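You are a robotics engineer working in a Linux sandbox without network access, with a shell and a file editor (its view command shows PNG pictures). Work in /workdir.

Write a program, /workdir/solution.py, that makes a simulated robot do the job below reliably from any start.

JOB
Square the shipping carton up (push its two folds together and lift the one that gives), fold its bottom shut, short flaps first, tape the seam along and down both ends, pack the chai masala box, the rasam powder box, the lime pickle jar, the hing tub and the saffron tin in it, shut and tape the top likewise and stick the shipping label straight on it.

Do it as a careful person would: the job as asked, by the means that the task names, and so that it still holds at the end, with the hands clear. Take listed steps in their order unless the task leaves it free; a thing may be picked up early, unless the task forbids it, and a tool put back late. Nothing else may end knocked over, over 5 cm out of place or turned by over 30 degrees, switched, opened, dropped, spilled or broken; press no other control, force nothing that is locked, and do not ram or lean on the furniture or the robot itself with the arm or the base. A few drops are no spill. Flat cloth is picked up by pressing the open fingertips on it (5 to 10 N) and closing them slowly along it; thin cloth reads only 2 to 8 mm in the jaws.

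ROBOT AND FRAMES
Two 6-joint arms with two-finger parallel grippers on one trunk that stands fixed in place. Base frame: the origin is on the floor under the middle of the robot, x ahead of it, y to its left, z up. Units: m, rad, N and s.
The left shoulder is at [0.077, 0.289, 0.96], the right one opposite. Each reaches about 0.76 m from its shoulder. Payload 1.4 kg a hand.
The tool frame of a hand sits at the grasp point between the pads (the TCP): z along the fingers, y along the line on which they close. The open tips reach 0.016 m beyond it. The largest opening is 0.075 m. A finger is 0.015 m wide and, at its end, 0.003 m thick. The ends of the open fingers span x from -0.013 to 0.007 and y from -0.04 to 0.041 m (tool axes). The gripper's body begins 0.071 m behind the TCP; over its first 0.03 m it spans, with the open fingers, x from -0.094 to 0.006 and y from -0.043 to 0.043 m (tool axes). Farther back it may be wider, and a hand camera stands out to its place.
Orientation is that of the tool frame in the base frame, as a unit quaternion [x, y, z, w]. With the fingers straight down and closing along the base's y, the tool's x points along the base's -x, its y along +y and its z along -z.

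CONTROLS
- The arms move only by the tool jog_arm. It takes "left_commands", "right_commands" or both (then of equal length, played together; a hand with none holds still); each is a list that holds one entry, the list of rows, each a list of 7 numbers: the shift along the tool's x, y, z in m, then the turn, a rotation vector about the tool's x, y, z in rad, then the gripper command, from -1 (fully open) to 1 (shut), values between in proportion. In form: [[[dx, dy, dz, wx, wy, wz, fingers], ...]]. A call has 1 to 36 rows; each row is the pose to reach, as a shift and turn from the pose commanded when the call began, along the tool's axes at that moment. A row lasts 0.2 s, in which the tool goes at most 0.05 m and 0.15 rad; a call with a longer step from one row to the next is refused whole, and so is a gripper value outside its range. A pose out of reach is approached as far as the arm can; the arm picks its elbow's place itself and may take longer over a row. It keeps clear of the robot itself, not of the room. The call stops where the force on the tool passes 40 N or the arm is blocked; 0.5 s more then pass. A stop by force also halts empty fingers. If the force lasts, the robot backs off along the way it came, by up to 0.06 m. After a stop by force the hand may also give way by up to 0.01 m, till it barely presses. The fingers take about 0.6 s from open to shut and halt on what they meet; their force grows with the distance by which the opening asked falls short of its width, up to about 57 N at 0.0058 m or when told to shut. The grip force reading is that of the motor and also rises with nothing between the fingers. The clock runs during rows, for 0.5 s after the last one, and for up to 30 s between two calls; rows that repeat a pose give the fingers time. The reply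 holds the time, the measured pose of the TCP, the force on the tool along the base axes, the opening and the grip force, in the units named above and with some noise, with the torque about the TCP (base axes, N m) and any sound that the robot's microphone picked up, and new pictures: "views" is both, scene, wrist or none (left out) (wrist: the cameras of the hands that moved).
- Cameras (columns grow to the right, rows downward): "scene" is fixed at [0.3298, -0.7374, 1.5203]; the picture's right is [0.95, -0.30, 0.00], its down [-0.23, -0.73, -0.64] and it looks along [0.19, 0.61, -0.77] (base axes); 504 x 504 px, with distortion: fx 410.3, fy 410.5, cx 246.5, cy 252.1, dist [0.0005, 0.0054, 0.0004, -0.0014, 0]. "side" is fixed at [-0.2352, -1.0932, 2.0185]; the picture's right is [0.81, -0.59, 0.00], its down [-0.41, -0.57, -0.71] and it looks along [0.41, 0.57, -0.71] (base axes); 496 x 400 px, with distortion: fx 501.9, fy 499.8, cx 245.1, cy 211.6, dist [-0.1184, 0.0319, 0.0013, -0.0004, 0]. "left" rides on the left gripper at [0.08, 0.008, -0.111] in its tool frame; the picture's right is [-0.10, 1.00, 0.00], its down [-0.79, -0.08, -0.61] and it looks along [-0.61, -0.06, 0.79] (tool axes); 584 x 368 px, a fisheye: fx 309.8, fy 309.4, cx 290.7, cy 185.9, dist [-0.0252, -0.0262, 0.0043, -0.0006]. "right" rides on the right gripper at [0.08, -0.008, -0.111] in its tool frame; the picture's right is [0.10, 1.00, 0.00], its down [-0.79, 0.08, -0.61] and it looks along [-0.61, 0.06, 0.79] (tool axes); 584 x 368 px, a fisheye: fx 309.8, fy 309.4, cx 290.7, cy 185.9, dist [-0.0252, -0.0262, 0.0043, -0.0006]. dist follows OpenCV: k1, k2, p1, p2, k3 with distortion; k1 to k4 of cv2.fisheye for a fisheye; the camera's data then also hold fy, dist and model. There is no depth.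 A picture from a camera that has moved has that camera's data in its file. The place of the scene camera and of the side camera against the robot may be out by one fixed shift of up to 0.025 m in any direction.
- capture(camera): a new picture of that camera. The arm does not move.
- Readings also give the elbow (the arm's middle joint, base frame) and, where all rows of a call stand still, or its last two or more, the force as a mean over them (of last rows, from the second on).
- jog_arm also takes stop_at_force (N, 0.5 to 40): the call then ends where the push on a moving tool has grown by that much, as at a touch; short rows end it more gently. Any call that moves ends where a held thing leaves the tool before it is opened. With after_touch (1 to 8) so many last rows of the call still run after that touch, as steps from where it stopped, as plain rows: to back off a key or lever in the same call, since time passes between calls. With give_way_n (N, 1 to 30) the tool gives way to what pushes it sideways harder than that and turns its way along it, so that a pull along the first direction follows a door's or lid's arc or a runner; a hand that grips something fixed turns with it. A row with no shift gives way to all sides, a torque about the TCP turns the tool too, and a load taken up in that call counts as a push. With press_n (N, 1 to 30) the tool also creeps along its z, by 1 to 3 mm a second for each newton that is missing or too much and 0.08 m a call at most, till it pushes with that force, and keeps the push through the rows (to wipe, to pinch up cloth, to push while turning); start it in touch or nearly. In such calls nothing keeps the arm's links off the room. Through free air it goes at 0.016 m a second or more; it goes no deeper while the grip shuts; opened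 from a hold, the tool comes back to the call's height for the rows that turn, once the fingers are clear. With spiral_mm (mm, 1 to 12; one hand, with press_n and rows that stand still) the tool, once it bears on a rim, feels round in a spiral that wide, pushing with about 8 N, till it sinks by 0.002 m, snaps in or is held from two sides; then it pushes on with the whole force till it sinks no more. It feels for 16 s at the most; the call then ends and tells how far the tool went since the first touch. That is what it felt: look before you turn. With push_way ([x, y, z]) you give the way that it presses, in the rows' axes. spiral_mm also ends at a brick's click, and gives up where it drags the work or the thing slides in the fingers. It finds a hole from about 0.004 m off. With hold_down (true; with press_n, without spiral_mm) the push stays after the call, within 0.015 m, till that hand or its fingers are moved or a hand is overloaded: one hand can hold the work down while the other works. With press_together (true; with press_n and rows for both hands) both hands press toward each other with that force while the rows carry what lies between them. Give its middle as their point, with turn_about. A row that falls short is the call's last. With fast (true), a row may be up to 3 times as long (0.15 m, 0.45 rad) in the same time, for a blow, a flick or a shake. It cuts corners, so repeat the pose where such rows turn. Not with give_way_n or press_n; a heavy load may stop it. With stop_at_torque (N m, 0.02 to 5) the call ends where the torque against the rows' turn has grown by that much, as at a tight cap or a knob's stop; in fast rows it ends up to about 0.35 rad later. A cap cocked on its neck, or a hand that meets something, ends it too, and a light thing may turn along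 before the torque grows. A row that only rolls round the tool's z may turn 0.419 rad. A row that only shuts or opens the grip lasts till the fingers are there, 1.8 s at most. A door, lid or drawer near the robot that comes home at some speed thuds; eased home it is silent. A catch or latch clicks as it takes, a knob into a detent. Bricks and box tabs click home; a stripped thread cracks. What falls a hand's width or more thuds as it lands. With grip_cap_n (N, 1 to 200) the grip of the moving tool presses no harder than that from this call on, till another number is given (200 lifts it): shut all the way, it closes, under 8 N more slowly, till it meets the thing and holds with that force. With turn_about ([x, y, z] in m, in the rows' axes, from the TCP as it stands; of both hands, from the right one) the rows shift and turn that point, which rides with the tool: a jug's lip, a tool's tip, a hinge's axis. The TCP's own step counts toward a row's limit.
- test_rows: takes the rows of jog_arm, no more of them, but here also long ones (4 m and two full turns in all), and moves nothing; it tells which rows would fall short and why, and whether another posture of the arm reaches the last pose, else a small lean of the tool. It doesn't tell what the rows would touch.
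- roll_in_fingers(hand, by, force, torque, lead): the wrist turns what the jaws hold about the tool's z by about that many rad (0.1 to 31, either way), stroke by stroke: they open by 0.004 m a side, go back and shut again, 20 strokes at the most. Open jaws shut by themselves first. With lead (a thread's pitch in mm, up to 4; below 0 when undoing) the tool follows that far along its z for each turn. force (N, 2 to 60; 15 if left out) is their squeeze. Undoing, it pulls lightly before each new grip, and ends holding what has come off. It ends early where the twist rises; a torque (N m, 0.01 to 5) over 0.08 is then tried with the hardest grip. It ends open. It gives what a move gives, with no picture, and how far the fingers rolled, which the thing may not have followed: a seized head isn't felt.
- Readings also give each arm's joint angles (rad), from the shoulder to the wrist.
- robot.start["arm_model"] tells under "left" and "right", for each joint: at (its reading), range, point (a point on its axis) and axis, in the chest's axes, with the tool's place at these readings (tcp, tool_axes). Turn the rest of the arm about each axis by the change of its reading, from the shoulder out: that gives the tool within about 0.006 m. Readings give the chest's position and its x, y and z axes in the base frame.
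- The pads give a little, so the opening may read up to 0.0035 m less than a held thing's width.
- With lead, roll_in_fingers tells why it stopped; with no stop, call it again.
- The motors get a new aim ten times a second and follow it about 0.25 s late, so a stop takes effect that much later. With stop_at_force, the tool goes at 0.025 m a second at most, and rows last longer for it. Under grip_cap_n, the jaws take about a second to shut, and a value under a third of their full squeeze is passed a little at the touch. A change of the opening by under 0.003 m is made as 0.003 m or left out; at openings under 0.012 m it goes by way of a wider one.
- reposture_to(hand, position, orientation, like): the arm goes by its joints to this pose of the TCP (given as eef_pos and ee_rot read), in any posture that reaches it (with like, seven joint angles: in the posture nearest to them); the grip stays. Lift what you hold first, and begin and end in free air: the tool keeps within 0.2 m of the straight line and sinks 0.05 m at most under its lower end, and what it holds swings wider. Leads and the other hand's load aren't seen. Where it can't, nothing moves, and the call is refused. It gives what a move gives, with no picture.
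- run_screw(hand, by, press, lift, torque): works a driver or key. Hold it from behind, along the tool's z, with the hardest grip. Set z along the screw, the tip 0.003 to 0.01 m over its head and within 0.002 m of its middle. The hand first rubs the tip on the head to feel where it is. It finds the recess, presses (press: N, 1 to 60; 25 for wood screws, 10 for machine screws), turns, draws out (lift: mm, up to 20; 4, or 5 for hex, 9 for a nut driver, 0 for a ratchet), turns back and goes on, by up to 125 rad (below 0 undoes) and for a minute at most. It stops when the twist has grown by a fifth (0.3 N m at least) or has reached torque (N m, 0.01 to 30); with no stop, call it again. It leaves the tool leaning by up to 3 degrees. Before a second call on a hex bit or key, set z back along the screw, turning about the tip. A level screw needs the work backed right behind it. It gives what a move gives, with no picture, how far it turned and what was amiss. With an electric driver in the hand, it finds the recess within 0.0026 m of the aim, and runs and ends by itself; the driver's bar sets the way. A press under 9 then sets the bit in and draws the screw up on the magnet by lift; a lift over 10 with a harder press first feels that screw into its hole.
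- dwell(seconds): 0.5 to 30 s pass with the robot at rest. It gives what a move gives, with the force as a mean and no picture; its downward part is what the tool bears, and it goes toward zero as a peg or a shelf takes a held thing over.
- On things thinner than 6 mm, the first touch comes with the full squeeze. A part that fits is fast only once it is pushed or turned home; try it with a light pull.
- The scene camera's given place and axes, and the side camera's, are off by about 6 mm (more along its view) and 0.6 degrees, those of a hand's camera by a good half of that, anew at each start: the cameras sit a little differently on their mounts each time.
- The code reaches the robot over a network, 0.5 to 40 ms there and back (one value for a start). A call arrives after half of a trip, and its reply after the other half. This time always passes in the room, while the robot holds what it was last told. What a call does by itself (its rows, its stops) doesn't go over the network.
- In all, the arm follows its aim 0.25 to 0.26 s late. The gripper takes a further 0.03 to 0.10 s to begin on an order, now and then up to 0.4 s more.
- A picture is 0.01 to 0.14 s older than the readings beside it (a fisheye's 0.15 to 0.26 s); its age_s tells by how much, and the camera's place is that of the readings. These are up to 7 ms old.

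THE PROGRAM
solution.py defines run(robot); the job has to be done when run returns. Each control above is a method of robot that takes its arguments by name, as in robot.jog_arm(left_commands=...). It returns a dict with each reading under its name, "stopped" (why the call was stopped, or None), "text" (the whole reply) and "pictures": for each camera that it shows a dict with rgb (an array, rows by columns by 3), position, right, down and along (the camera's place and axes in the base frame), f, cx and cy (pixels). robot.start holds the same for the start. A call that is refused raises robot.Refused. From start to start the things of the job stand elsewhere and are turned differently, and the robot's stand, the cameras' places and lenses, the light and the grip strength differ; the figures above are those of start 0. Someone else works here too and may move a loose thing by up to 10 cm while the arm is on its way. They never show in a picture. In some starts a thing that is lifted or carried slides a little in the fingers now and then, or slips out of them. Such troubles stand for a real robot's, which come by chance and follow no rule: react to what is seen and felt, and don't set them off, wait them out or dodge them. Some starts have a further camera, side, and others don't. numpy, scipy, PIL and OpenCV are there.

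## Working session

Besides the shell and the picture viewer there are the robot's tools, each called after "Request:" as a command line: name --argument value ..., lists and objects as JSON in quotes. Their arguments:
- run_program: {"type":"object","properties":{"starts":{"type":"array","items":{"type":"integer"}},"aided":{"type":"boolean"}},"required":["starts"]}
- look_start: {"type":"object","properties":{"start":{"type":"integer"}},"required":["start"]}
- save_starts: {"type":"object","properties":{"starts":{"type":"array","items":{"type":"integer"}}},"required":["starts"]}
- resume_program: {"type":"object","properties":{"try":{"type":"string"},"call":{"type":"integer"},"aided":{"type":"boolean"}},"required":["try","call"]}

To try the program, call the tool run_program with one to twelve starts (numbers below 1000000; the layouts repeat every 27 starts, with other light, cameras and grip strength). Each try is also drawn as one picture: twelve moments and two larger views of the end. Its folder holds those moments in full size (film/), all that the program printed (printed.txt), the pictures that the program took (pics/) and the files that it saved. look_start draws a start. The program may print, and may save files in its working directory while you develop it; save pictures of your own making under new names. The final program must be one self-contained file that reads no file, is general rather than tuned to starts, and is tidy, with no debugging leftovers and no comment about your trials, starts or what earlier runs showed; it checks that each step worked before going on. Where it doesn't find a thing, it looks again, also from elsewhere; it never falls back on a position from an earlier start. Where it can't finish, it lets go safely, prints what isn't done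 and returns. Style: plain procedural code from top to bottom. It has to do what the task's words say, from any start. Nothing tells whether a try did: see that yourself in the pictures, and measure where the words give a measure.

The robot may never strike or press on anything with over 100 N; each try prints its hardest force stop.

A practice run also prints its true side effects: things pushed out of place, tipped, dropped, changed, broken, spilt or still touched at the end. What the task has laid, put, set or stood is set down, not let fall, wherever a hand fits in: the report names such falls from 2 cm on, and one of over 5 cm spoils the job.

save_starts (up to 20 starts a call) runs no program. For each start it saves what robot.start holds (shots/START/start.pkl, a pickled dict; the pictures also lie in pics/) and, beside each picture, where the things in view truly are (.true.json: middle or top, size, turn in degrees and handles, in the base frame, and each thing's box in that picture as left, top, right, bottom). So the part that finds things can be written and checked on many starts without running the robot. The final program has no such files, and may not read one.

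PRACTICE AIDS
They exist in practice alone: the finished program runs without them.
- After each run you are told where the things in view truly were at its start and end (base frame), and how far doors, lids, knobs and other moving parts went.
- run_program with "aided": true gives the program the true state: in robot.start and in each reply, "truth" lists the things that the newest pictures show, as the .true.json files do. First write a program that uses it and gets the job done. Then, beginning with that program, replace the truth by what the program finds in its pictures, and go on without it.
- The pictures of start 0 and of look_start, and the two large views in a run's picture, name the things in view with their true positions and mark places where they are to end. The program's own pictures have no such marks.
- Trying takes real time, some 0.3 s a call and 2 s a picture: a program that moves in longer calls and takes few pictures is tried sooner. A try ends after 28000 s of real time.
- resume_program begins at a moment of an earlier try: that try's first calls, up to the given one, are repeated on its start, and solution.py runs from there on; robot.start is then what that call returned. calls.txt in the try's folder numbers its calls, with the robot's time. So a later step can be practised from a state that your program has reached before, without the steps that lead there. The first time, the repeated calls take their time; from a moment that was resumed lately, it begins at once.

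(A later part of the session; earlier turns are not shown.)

```bash
cd /workdir; cat dev/geo.py dev/motion.py
```

```text
import math
import numpy as np
import cv2
from scipy.spatial.transform import Rotation as Rot

np.set_printoptions(precision=4, suppress=True, linewidth=160)
X, Y, Z = np.eye(3)
deg = math.radians


def V(*a):
    return np.array(a, float)


def unit(v):
    v = np.asarray(v, float)
    return v / np.linalg.norm(v)


def turned(v):
    return cv2.Rodrigues(np.asarray(v, float))[0]


def rot(axis, angle):
    return turned(unit(axis) * angle)


def rotvec(R):
    return Rot.from_matrix(R).as_rotvec()


def frame(z, y=None, x=None):
    z = unit(z)
    if y is None:
        y = np.cross(z, x)
    y = unit(y - z * (z @ y))
    return np.column_stack([np.cross(y, z), y, z])


DOWN = frame(-Z, Y)
LIM = np.array([[-2.583, 3.019], [-1.535, 2.059], [0.035, 3.054], [-1.535, 1.535], [0.035, 3.106], [-2.059, 2.059]])


def ik(hand, p, R):
    s = 1.0 if hand == 'right' else -1.0
    w = p + R @ V(-0.044, 0, -0.1663) - V(0.06, -0.3 * s, 0.96)
    a = math.atan2(w[1], w[0])
    L = rot(Z, -a) @ R
    yaw = math.asin(max(-1, min(1, L[1, 2])))
    pitch = math.atan2(-L[2, 2], L[0, 2])
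    if pitch < -math.pi / 2:
        pitch += 2 * math.pi
    M = (rot(Y, pitch) @ rot(Z, yaw)).T @ L
    roll = math.atan2(M[2, 1], M[1, 1])
    r = math.hypot(w[0], w[1]) - 0.02 - 0.074 * math.cos(pitch)
    h = w[2] + 0.074 * math.sin(pitch)
    l1, l2, d = 0.264, 0.25224, math.hypot(r, h)
    c = (d * d - l1 * l1 - l2 * l2) / (2 * l1 * l2)
    e = math.acos(max(-1, min(1, c)))
    q2 = math.atan2(r, h) - math.atan2(l2 * math.sin(e), l1 + l2 * math.cos(e))
    q3 = e + 0.24017
    q4 = pitch - q2 - (q3 - math.pi / 2)
    q = V(s * a, q2, q3, q4, math.pi / 2 - s * yaw, s * roll)
    margin = min((q - LIM[:, 0]).min(), (LIM[:, 1] - q).min(), e if c < 1 else (l1 + l2 - d) * 10)
    return q, margin


def fk(hand, q, jac=False):
    s = 1.0 if hand == 'right' else -1.0
    p, R = V(0.06, -0.3 * s, 0.96), np.eye(3)
    pts, axes = [], []
    for off, ax, a in ((V(0, 0, 0), s * Z, q[0]), (V(0.02, 0, 0), Y, q[1]), (V(0, 0, 0.264), Y, q[2] - math.pi / 2),
                       (V(0.245, 0, 0.06), Y, q[3]), (V(0.074, 0, 0), -s * Z, q[4] - math.pi / 2), (V(0, 0, 0), s * X, q[5])):
        p = p + R @ off
        pts.append(p)
        axes.append(R @ ax)
        R = R @ rot(ax, a)
    p, R = p + R @ V(0.1663, 0, -0.044), R @ np.column_stack([-Z, Y, X])
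    if jac:
        return p, R, np.hstack([np.cross(axes, p - np.array(pts)), axes]).T, pts
    return p, R




def cam_of(pic):
    """Camera record: place, axes (columns right, down, along) and lens."""
    A = np.column_stack([pic['right'], pic['down'], pic['along']]).astype(float)
    u, _, vt = np.linalg.svd(A)
    return dict(p=np.array(pic['position'], float), R=u @ vt, f=V(pic['f'], pic.get('fy', pic['f'])), c=V(pic['cx'], pic['cy']),
                k=np.array(pic.get('dist', [0] * 5), float), fish=pic.get('model') == 'fisheye', rgb=pic.get('rgb'))


def project(cam, P):
    Q = (np.asarray(P, float) - cam['p']) @ cam['R']
    k = cam['k']
    if cam['fish']:
        r = np.hypot(Q[..., 0], Q[..., 1]) + 1e-12
        t = np.arctan2(r, Q[..., 2])
        u = np.minimum(t, 1.45) ** 2
        xy = Q[..., :2] * (t * (1 + u * (k[0] + u * (k[1] + u * (k[2] + u * k[3])))) / r)[..., None]
    else:
        w = np.maximum(Q[..., 2], 1e-3)
        x, y = Q[..., 0] / w, Q[..., 1] / w
        u = np.minimum(x * x + y * y, 1.5)
        g = 1 + u * (k[0] + u * (k[1] + u * k[4]))
        xy = np.stack([x * g + 2 * k[2] * x * y + k[3] * (u + 2 * x * x), y * g + k[2] * (u + 2 * y * y) + 2 * k[3] * x * y], -1)
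    return xy * cam['f'] + cam['c']


def rays(cam, px):
    xy = (np.asarray(px, float) - cam['c']) / cam['f']
    k = cam['k']
    if cam['fish']:
        r = np.hypot(xy[..., 0], xy[..., 1]) + 1e-12
        t = r.copy()
        for _ in range(8):
            u = np.minimum(t, 1.45) ** 2
            t = r / (1 + u * (k[0] + u * (k[1] + u * (k[2] + u * k[3]))))
        d = np.concatenate([xy * (np.sin(t) / r)[..., None], np.cos(t)[..., None]], -1)
    else:
        x, y = xy[..., 0], xy[..., 1]
        for _ in range(8):
            u = x * x + y * y
            g = 1 + u * (k[0] + u * (k[1] + u * k[4]))
            x, y = (xy[..., 0] - 2 * k[2] * x * y - k[3] * (u + 2 * x * x)) / g, (xy[..., 1] - k[2] * (u + 2 * y * y) - 2 * k[3] * x * y) / g
        d = np.stack([x, y, np.ones_like(x)], -1)
        d /= np.linalg.norm(d, axis=-1, keepdims=True)
    return d @ cam['R'].T


def on_plane(cam, px, z):
    d = rays(cam, px)
    return cam['p'] + d * ((z - cam['p'][2]) / d[..., 2])[..., None]
from geo import *

HANDS = ('left', 'right')
SLACK = V(0.0063, 0.004, 0.009, 0.014, 0.015, 0.017)
SLACK_BY_LOAD = V(0, 0.019, 0.006, 0.009, 0.018, 0)
STIFF = V(80, 80, 80, 10, 10, 10)
BACKLASH = V(0.003, 0.0015, 0.0005, 0.0015, 0.003, 0.004)
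# One arm's unknowns: joint offsets (6), sag (4), shift and turn of its root (6), shift and turn of its camera (6).
ARM_MEAN = np.r_[np.zeros(6), 0.008, 0.0, 0.012, 0.012, np.zeros(12)]
ARM_SPREAD = np.r_[0.012, 0.015, 0.02, 0.04, 0.04, 0.03, 0.008, 0.015, 0.01, 0.01, [0.008] * 3, [0.01] * 3, [0.003] * 3, [0.007] * 3]


class State:
    pass


G = State()
LOG = open('joints.log', 'a')  # dev


def begin(robot):
    G.robot, G.r, G.n = robot, robot.start, 0
    G.cmd, G.q, G.way, G.bias, G.grip, G.arm, G.load, G.mount, G.fixed, G.cast, G.push, G.point, G.held, G.blocks = ({} for _ in range(14))
    for h in HANDS:
        G.arm[h], G.load[h], G.grip[h], G.way[h] = ARM_MEAN.copy(), None, -1.0, np.zeros(6)
        G.point[h], G.held[h] = Z * 0.016, np.zeros((0, 4))
        cam, (p, R) = cam_of(G.r['pictures'][h]), read_pose(h)
        G.mount[h] = (R.T @ (cam['p'] - p), R.T @ cam['R'])
        resync(h)


def read_pose(h):
    return np.array(G.r[h + '_eef_pos'], float), Rot.from_quat(G.r[h + '_ee_rot']).as_matrix()


def weight(h, q):
    """Rough torques of the arm's own weight on its joints."""
    p, R, J, _ = fk(h, q, True)
    F = -Z * 11.8
    t = J.T @ np.r_[F, np.cross(R @ V(-0.04, 0, -0.12), F)]
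    upper, fore = 0.264 * math.sin(q[1]), 0.176 * math.sin(q[1] + q[2] - 0.24)
    return V(0, (t[1] + 19.1 * upper + 12.8 * fore) / 8, (t[2] + 12.8 * fore) / 4, t[3], t[4], 0)


def unseen(h, q, way, arm):
    """What the joints truly stand beyond their readings: offsets, sag and backlash."""
    return arm[:6] + np.r_[0, arm[6:10], 0] * weight(h, q) - BACKLASH * way


def root(h):
    return V(0.06, 0.3 if h == 'left' else -0.3, 0.96)


def place_of(h, q, arm=None):
    arm = G.arm[h] if arm is None else arm
    p, R = fk(h, q)
    B = turned(arm[13:16])
    return root(h) + B @ (p - root(h)) + arm[10:13], B @ R


def solve(h, p, R):
    B = turned(G.arm[h][13:16])
    return ik(h, root(h) + B.T @ (p - G.arm[h][10:13] - root(h)), B.T @ R)


def joints(h):
    q = ik(h, *read_pose(h))[0]
    return q + unseen(h, q, G.way[h], G.arm[h])


def pose(h):
    return place_of(h, joints(h))


def aim(h):
    return place_of(h, G.q[h])


def resync(h):
    G.cmd[h], G.q[h], G.way[h], G.bias[h], G.push[h] = read_pose(h), joints(h), np.zeros(6), np.zeros(6), np.zeros(3)


def eye(h, p, R, arm=None):
    """Place and axes of a hand's camera when the tool stands at p, R."""
    arm = G.arm[h] if arm is None else arm
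    return p + R @ (G.mount[h][0] + arm[16:19]), R @ turned(arm[19:22]) @ G.mount[h][1]


def view(name):
    """The newest picture of a camera, with its calibrated place."""
    cam = cam_of(G.r['pictures'][name])
    if name in HANDS:
        cam['p'], cam['R'] = eye(name, *pose(name))
        cam['q'], cam['way'] = ik(name, *read_pose(name))[0], G.way[name]
    elif name in G.fixed:
        cam['p'], cam['R'] = G.fixed[name]
    cam['name'] = name
    return cam


def lead(h, q, way, push):
    """How far the joints' aims must lead to overcome friction, to bear the load and to push with the fingertips."""
    p, R, J, _ = fk(h, q, True)
    wrench = np.r_[push, np.cross(R @ G.point[h], push)]
    if G.load[h]:
        F = Z * G.load[h][0] * 9.81
        wrench += np.r_[F, np.cross(R @ G.load[h][1], F)]
    torque, own = J.T @ wrench, weight(h, q)
    borne = np.abs(own - torque / V(1, 8, 4, 1, 1, 1))
    return torque / STIFF + (SLACK + SLACK_BY_LOAD * borne) * way - V(0, 0.001, 0.001, 0.002, 0, 0) - V(0, 0.003, 0, 0, 0.01, 0) * own


def between(a, b, t):
    return a[0] + (b[0] - a[0]) * t, a[1] @ turned(rotvec(a[1].T @ b[1]) * t)


def span(a, b, step, turn):
    return max(1, math.ceil(np.linalg.norm(b[0] - a[0]) / step - 1e-6), math.ceil(np.linalg.norm(rotvec(a[1].T @ b[1])) / turn - 1e-6))


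def go(ways, step=0.035, turn=0.12, **kw):
    """ways: {hand: [(p, R[, grip[, push]]), ...]}; the hands pass their way points together."""
    last = {h: (*aim(h), G.grip[h], G.push[h]) for h in ways}
    track = {h: [] for h in ways}
    for i in range(max(len(w) for w in ways.values())):
        nxt = {}
        for h, w in ways.items():
            e = w[min(i, len(w) - 1)]
            nxt[h] = (*e, *last[h][len(e):])
        n = max(span(last[h], nxt[h], step, turn) for h in ways)
        for h in ways:
            for k in range(1, n + 1):
                q, m = solve(h, *between(last[h], nxt[h], k / n))
                if m < 0.03 and k == n:
                    print('   !! reach', h, i, round(m, 3), q.round(2), nxt[h][0])
                track[h].append((q, nxt[h][2], last[h][3] + (nxt[h][3] - last[h][3]) * k / n))
        last = nxt
    return drive(track, **kw)


def drive(track, push=None, **kw):
    """Plays tracks of (joints, grip[, push]), with the aims led by the joints' friction and the sag under load."""
    steps, prev = [], dict(G.cmd)
    way, q0 = dict(G.way), dict(G.q)
    count = len(next(iter(track.values())))
    for i in range(count):
        now = {}
        for h in track:
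            q, g, F = (*track[h][i], G.push[h])[:3]
            if push and h in push:
                F = G.push[h] + (push[h] - G.push[h]) * (i + 1) / count
            way[h] = np.clip(way[h] + (q - q0[h]) / 0.004, -1, 1)
            G.bias[h] = G.bias[h] * np.exp(-np.abs(q - q0[h]) / 0.12 - np.abs(q - q0[h]).max() / 0.5)
            q0[h] = q
            qc = q - unseen(h, q, way[h], G.arm[h]) + G.bias[h] + lead(h, q, way[h], F)
            qc = np.clip(qc, LIM[:, 0] + V(0.01, 0.01, 0.26, 0.01, 0.03, 0.01), LIM[:, 1] - V(0.01, 0.01, 0.01, 0.01, 0.03, 0.01))
            now[h] = (fk(h, qc), g, q, way[h], F)
        n = max(span(prev[h], now[h][0], 0.048, 0.145) for h in track)
        for k in range(1, n + 1):
            steps.append({h: (between(prev[h], now[h][0], k / n), *now[h][1:]) for h in track})
        prev = {h: now[h][0] for h in track}
    views = kw.pop('views', None)
    for i in range(0, len(steps), 36):
        part, args = steps[i:i + 36], {}
        for h in track:
            p0, R0 = G.cmd[h]
            args[h + '_commands'] = [[[*map(float, R0.T @ (s[h][0][0] - p0)), *map(float, rotvec(R0.T @ s[h][0][1])), float(s[h][1])] for s in part]]
        if views and i + 36 >= len(steps):
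            args['views'] = views
        G.r = G.robot.jog_arm(**args, **kw)
        G.n += 1
        for h in track:
            G.cmd[h], G.grip[h], G.q[h], G.way[h], G.push[h] = part[-1][h]
            LOG.write(repr((G.n, h, G.q[h].tolist(), G.way[h].tolist(), ik(h, *G.cmd[h])[0].tolist(), ik(h, *read_pose(h))[0].tolist(), G.push[h].tolist(), bool(G.load[h]), G.r[h + '_force'])) + '\n'); LOG.flush()  # dev
        if G.r['stopped'] or 'out of reach' in G.r['text']:
            print('   stopped:', G.r['stopped'], [l for l in G.r['text'].split('\n') if 'out of reach' in l])
            if G.r['stopped']:
                for h in track:
                    resync(h)
                break
        known = ('stops so far', 't:', 'left_', 'right_', 'chest', 'left joints', 'right joints')
        extra = [l for l in G.r['text'].split('\n') if not l.startswith(known)]
        if extra:
            print('   note', G.n, extra)
    return G.r


def settle(*hands, tries=2, tol=0.002):
    """Nudges the joints until the readings agree with the aims."""
    for _ in range(tries):
        track = {}
        for h in hands:
            e = G.q[h] - joints(h)
            a, b = aim(h), pose(h)
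            if np.linalg.norm(a[0] - b[0]) < tol and np.abs(e).max() < 0.012:
                continue
            big = np.abs(e) > V(0.0015, 0.0015, 0.002, 0.003, 0.004, 0.008)
            same = big & (np.sign(e) == np.sign(G.way[h]))
            G.bias[h] = G.bias[h] + np.where(same, e, 0.5 * e * big)
            G.way[h] = np.where(big & ~same, np.sign(e), G.way[h])
            track[h] = [(G.q[h], G.grip[h])] * 2
        if not track:
            break
        drive(track)


def move(h, p=None, R=None, g=None, **kw):
    a = aim(h)
    return go({h: [(a[0] if p is None else p, a[1] if R is None else R, G.grip[h] if g is None else g)]}, **kw)


def shift(h, d, **kw):
    return move(h, aim(h)[0] + np.asarray(d, float), **kw)


def fingers(h, g, **kw):
    return drive({h: [(G.q[h], g)] * 2}, **kw)


def bear(push, rows=3, **kw):
    """Stays in place while the hands' pushes change to {hand: force}."""
    return drive({h: [(G.q[h], G.grip[h])] * rows for h in push}, push, **kw)


def snap(name):
    G.n += 1
    G.r = {**G.r, **G.robot.capture(camera=name)}
    return view(name)


def dwell(t):
    G.n += 1
    G.r = G.robot.dwell(seconds=t)


def lean(heading, tilt, roll=0.0):
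    """Tool axes: fingers tilted from straight down toward a heading, then rolled (degrees)."""
    return rot(Z, deg(heading)) @ rot(Y, -deg(tilt)) @ DOWN @ rot(Z, deg(roll))


def heading(h, p):
    return math.degrees(math.atan2(p[1] - (0.3 if h == 'left' else -0.3), p[0] - 0.06))


def tip(p, R, *g):
    return (np.asarray(p, float) - R[:, 2] * 0.016, R, *g)


def swing(goals, grip=None, rate=0.11, hold=0, **kw):
    """Goes by the joints to {hand: (p, R)}."""
    end = {h: solve(h, *g[:2])[0] for h, g in goals.items()}
    n = 1 + int(max(np.abs(end[h] - G.q[h]).max() for h in end) / rate)
    return drive({h: [(G.q[h] + (end[h] - G.q[h]) * min(1, i / n), G.grip[h] if grip is None else grip) for i in range(1, n + hold + 1)] for h in end}, **kw)
```

```bash
cd /workdir; cat dev/space.py dev/dbg.py dev/gunlib.py dev/tipping.py; cat solution.py
```

```text
from motion import *

TABLE = 0.74
# Balls (x, y, z, radius in the tool's frame) that make up a finger, and the rest of the hand.
FINGER = np.array([(.003, .001, .012, .004), (-.009, .001, .012, .004), (.002, .003, -.008, .005), (-.018, .003, -.008, .005),
                   (0, .007, -.032, .008), (-.017, .007, -.032, .008), (-.034, .007, -.032, .008),
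                   (-.004, .011, -.058, .011), (-.028, .011, -.058, .011), (-.052, .011, -.058, .011), (-.08, .011, -.07, .012)])
PALM = np.array([(x, y, -.09, .02) for x in (-.014, -.044, -.074) for y in (-.026, 0, .026)] +
                [(-.044, 0, -.125, .034), (-.044, 0, -.166, .04), (.02, 0, -.14, .01), (.052, 0, -.128, .01), (.085, 0, -.116, .019)])


def balls(h, q, width=None):
    """Centres and radii of balls that cover an arm and what it holds; the first 22 are the fingers."""
    width = 0.0375 * (1 - G.grip[h]) if width is None else width
    p, R, J, at = fk(h, q, True)
    finger = FINGER + V(0, width / 2, 0, 0)
    hand = np.vstack([finger, finger * V(1, -1, 1, 1), PALM, G.held[h]])
    up = J[3:, 4] * (1 if h == 'left' else -1)
    arm = [(*(at[4] + up * .05), .035), (*at[3], .042), (*at[2], .052)]
    arm += [(*(at[2] + (at[3] - at[2]) * t), .042) for t in (.2, .4, .6, .8)]
    arm = np.array(arm)
    P = np.vstack([p + hand[:, :3] @ R.T, arm[:, :3]])
    return root(h) + (P - root(h)) @ turned(G.arm[h][13:16]).T + G.arm[h][10:13], np.r_[hand[:, 3], arm[:, 3]]


def block(centre, yaw, size):
    return np.asarray(centre, float), rot(Z, yaw), np.asarray(size, float) / 2


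def gaps(P, r, blocks):
    """Each ball's distance from the nearest block."""
    best = np.full(len(P), 1.0)
    for c, A, half in blocks:
        d = np.abs((P - c) @ A) - half
        best = np.minimum(best, np.linalg.norm(np.maximum(d, 0), axis=1) + np.minimum(d.max(1), 0))
    return best - r


def other(h):
    return HANDS[1 - HANDS.index(h)]


def room(h, q, skip=(), width=None, mate=None, first=0):
    """An arm's distance from the things that are known, and from the other arm's balls."""
    P, r = (a[first:] for a in balls(h, q, width))
    gap = gaps(P, r, [b for name, b in G.blocks.items() if name not in skip]).min()
    if mate is not None:
        gap = min(gap, (np.linalg.norm(P[:, None] - mate[0], axis=2) - r[:, None] - mate[1]).min())
    return gap


def rate(h, poses, skip=(), width=None, mate=None, first=0):
    """The least joint margin and the least room over some poses of a hand."""
    solved = [solve(h, *e[:2]) for e in poses]
    margin = min(m for q, m in solved)
    return margin, min(room(h, q, skip, width, mate, first) for q, m in solved) if margin > 0 else -1.0


def strides(way, pace):
    out = []
    for a, b in zip(way, way[1:]):
        n = 1 + int(np.abs(b - a).max() / pace)
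        out += [a + (b - a) * i / n for i in range(1, n + 1)]
    return out


def route(h, goal, width, mate):
    """Joint way points to a goal that keep clear of everything; the roomiest that was found."""
    start = G.q[h]
    ends = [(q, room(h, q, (), width, mate)) for q in (start, goal)]

    def lack(way, worst):
        most = 0.0
        steps = strides(way, 0.07)
        for q in steps[1::3] + steps[::3] + steps[2::3]:
            need = min(0.03, *(gap - 0.003 + 0.04 * np.abs(q - e).max() for e, gap in ends))
            most = max(most, need - room(h, q, (), width, mate))
            if most >= worst:
                break
        return most

    best = (lack([start, goal], 9), [start, goal])
    rng = np.random.default_rng(0)
    for i in range(250):
        if best[0] <= 0:
            break
        spread, vias = 0.03 + i * 0.001, []
        for t in ((0.5,), (0.0, 1.0), (0.2, 0.8))[i % 3]:
            p, R = place_of(h, start + (goal - start) * t)
            d = rng.normal(0, spread, 3) * V(0.6, 0.6, 0.7)
            p = p + V(d[0], d[1], abs(d[2]) + spread / 2) - R[:, 2] * spread * rng.random()
            vias += [q for q, m in (solve(h, p, between((p, R), (p, lean(heading(h, p), 45)), k)[1]) for k in (0, 0.15, 0.3, 0.6)) if m > 0.05][:1]
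        way = [start, *vias, goal]
        best = min(best, (lack(way, best[0]), way), key=lambda e: e[0])
    if best[0] > 0:
        print('   !! route', h, round(best[0], 3), [round(e[1], 3) for e in ends])
    return best[1]


def travel(goals, grip=None, pace=0.11, hold=1, **kw):
    """Takes the hands by their joints to {hand: (p, R)}, round what is in the way."""
    end = {h: solve(h, *g[:2])[0] for h, g in goals.items()}
    grips = {h: G.grip[h] if grip is None else grip for h in end}
    width = {h: 0.0375 * (1 - min(grips[h], G.grip[h])) for h in end}
    if len(end) == 2:
        ways = {h: strides(route(h, end[h], width[h], None), pace) for h in end}
        n = max(map(len, ways.values()))
        ways = {h: [w[min(i, len(w) - 1)] for i in range(n + hold)] for h, w in ways.items()}
        apart = [room('left', a, G.blocks, width['left'], balls('right', b, width['right'])) for a, b in zip(ways['left'], ways['right'])]
        if min(apart) > min(0.04, apart[0] - 0.005, apart[-1] - 0.005):
            return drive({h: [(q, grips[h]) for q in ways[h]] for h in end}, **kw)
    for h in sorted(end, key=lambda h: -room(h, end[h], G.blocks, width[h], balls(other(h), G.q[other(h)]))):
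        way = strides(route(h, end[h], width[h], balls(other(h), G.q[other(h)])), pace)
        drive({h: [(q, grips[h]) for q in way + way[-1:] * hold]}, **kw)
    return G.r
from calib import *
import pickle, os, glob
def report(h, tag=''):
    p, R = pose(h); a=aim(h)
    print(f'[{G.n} {G.r.get("t",0):.0f}s]', tag, h[0], 'p', p.round(3), 'err', ((p - a[0]) * 1000).round(0), 'rot', np.degrees(rotvec(R @ a[1].T)).round(1),
          'F', G.r[h + '_force'], 'w', G.r[h + '_width'], G.r[h + '_grasp_force'])
def things():
    t=G.r.get('truth') or []
    if isinstance(t,dict): t=t.get('things',t)
    return {x['name']:x for x in t}
def angles(tag='',names=('shipping carton',)):
    T=things()
    print(f'[{G.n} {G.r.get("t",0):.0f}s]',tag, ' '.join(f"{n[16:].replace(' flap','').replace('bottom','B').replace('top','T')}={t['now']:.0f}" for n,t in sorted(T.items()) if 'now' in t),
          *[f"{n[-6:]}:{t.get('centre')} yaw {t.get('yaw')} tilt {t.get('tilt')}" for n,t in T.items() if n in names])
def ckpt(name):
    d={k:v for k,v in G.__dict__.items() if k not in('robot',)}
    pickle.dump(d,open(f'ck_{name}.pkl','wb')); print('== ckpt',name,'call',G.n)
def restore(robot,run,name):
    d=pickle.load(open(glob.glob(f'/workdir/runs/{run}/ck_{name}.pkl')[0],'rb'))
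    G.push={h:np.zeros(3) for h in HANDS}; G.point={h:Z*.016 for h in HANDS}; G.held={h:np.zeros((0,4)) for h in HANDS}; G.blocks={}; G.__dict__.update(d); G.robot=robot
    if int(run[:3])<36: G.bias={h:np.zeros(6) for h in HANDS}
    if robot and 'left_eef_pos' not in G.r: dwell(0.5)
def peek(h, target, campos, up=12, zmin=0.775):
    """tool pose with the camera at campos and the target a little above the picture's middle"""
    best=None
    for r in range(0,360,10):
        d=unit(np.asarray(target)-campos); C=frame(d,Y if abs(d[1])<.9 else X)@rot(Z,deg(r))@rot(X,-deg(up))
        R=C@G.mount[h][1].T; p=campos-R@G.mount[h][0]
        q,m=solve(h,p,R)
        low=min((p+R@V(*c))[2]-rr for c,rr in (((0,0,.016),.005),((-.044,0,-.095),.05),((.083,0,-.118),.022),((-.044,0,-.166),.045)))
        s=min(m,0.3)-0.05*np.abs(q-G.q[h]).max()
        if low>zmin and m>.03 and (best is None or s>best[0]): best=(s,p,R)
    if best is None: print('no peek',campos)
    return best and best[1:]
def world5():
    B=G.blocks
    B['table']=block((.6,-.2,.70),0,(.66,1.25,.08)); B['wall']=block((.5,.48,1),0,(2,.1,2)); B['stand']=block((0,0,.83),0,(.26,.9,.1))
    B['poster']=block((.8,-.3,.9),0,(.2,.42,.32)); B['feeder']=block((.62,.14,.778),0,(.14,.12,.076)); B['gun']=block((.487,-.526,.769),deg(10),(.307,.125,.058))
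    for n,c,s in (('chai',(.479,.19),(.06,.06,.075)),('rasam',(.322,.137),(.06,.04,.075)),('jar',(.588,.282),(.052,.052,.07)),('hing',(.658,.027),(.04,.04,.062)),('saf',(.469,.352),(.046,.046,.036))):
        B[n]=block((*c,TABLE+s[2]/2),0,s)
from dbg import *
ROLLER=V(.1415,-.0505,0)
def grasp(gx,t,flip):
    R=rot(Y,-deg(t))@DOWN
    if flip: R=R@rot(Z,math.pi)
    return V(gx,-.019,-.003),R
def gun(p,s,psi):
    a=deg(psi); gx=-math.cos(a)*s-math.sin(a)*Z; gy=-math.sin(a)*s+math.cos(a)*Z
    R=np.column_stack([gx,gy,np.cross(gx,gy)]); return p-R@ROLLER,R
def on(o,g,d=0*Z): return o[0]+o[1]@g[0]+d, o[1]@g[1]
def gunrep(tag):
    t=things().get('red tape gun'); print('   gun',tag,t and {k:t[k] for k in t if k not in('name','box')})
    for n,t in things().items():
        if 'tape' in n and n!='red tape gun': print('   ',t)
from gunlib import *
SIDE={'left':1.0,'right':-1.0}
def clamp_pose(h,c,A,th,o,gap=0.0,a=40,dl=10):
    B=A@rot(Y,deg(th)); s=SIDE[h]
    return tip(c+B@o+A@V(0,s*(.124+gap),0), B@rot(Y,deg(dl-90))@lean(-90*s,a,180))
def tip_over(c,psi,far,low,o,goal,gpsi,F=8):
    A=rot(Z,psi); u=A@Y
    at=lambda c,A,th,gap=0.0,up=0: {h:clamp_pose(h,c+Z*up,A,th,o,gap) for h in HANDS}
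    def run(S,**kw): go({h:[s[h] for s in S] for h in HANDS},**kw)
    swing(at(c,A,0,.06,.04),grip=-0.6)
    run([at(c,A,0,.02)]); settle(*HANDS)
    run([at(c,A,0,0)],step=.008); bear({h:-SIDE[h]*F*u for h in HANDS},rows=5,views='scene'); angles('clamped')
    for h in HANDS: report(h)
    S=[]
    for th in (0,15,30,45,60,75,90):
        k=th/90; B=rot(Z,psi+(gpsi-psi)*k)
        p=c+(V(*goal,0)-c)*k; p[2]=TABLE+far*math.sin(deg(th))+low*math.cos(deg(th))+.02
        S.append(at(p,B,th))
    u=B@Y
    run(S[:4],step=.02,turn=.09,views='scene'); angles('45')
    run(S[4:],step=.02,turn=.09,push={h:-SIDE[h]*F*u for h in HANDS},views='scene'); angles('90')
    for h in HANDS: report(h)
    p[2]-=.024
    run([at(p,B,90)]*2,step=.008,views='scene'); angles('down')
    bear({h:0*u for h in HANDS},rows=4)
    run([at(p,B,90,.03),at(p,B,90,.06,.08)],step=.02,views='scene'); angles('free')
def flap_way(pivot,psi,back,high,goal,gpsi,tau0,tau1,tau2,yaw,roll):
    """pivot: middle of the far lower edge; the upper flap's hinge lies back and high from it."""
    def at(p,ps,th,tau,bend=None,dz=0,off=0,g=1.0):
        A=rot(Z,ps); H=p+A@rot(Y,deg(th))@V(-back,0,high)+Z*dz
        B=A@rot(Y,deg(90-tau)); R=B@rot(Z,deg(yaw))@lean(0,90,roll)
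        F=A@rot(Y,deg(90-tau if bend is None else bend))
        return tip(H-F@X*.085+(B@V(.028,0,off) if g>.65 or off else B@X*.014+F@X*.014),R,g)
    a=at(pivot,psi,0,tau0,0,0,.012,-1.0)
    reach=[(a[0]-rot(Z,psi)@X*.06,a[1],-1.0),a]
    pinch=[at(pivot,psi,0,tau0,(90-tau0)*.6,0,.01,.2),at(pivot,psi,0,tau0,None,0,0,.7),at(pivot,psi,0,tau0)]
    drag=[at(pivot+(goal-pivot)*k,psi+(gpsi-psi)*k,th,tau0+(tau1-tau0)*k,None,-.004*k) for k,th in ((.1,4),(.3,12),(.5,21),(.75,32),(1,42))]
    over=[at(goal,gpsi,th,tau1+(tau2-tau1)*(th-42)/48,th+2,-.008,0,g) for th,g in ((48,.6),(55,.4),(62,.2),(70,0),(80,-.2),(88,-.4))]
    return reach,pinch,drag,over
def raise_by_flap(h,*a):
    reach,pinch,drag,over=flap_way(*a)
    print('margins',[round(rate(h,w,G.blocks.keys()-{'table'})[0],2) for w in (reach,pinch,drag,over)])
    travel({h:reach[0]},grip=-1.0); go({h:reach[1:]},step=.02)
    go({h:pinch+pinch[-1:]*2},step=.008,views='scene'); report(h,'pinch'); angles('pinch')
    go({h:drag},step=.015,views='scene'); report(h); angles('42')
    go({h:over[:3]},step=.012,views='scene'); report(h); angles('62')
    go({h:over[3:]},step=.012,views='scene'); report(h); angles('88')
    go({h:[(aim(h)[0]+Z*.025-X*.01,aim(h)[1],-.8),(aim(h)[0]+Z*.05-X*.03,aim(h)[1],-.8)]},step=.015,views='scene'); angles('free')
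import sys; sys.path.insert(0, '/workdir/dev')
from folding import *
def run(robot):
    restore(robot,'044_start5','short'); world5()
    close_long(); print(tube()); ckpt('shut')
```

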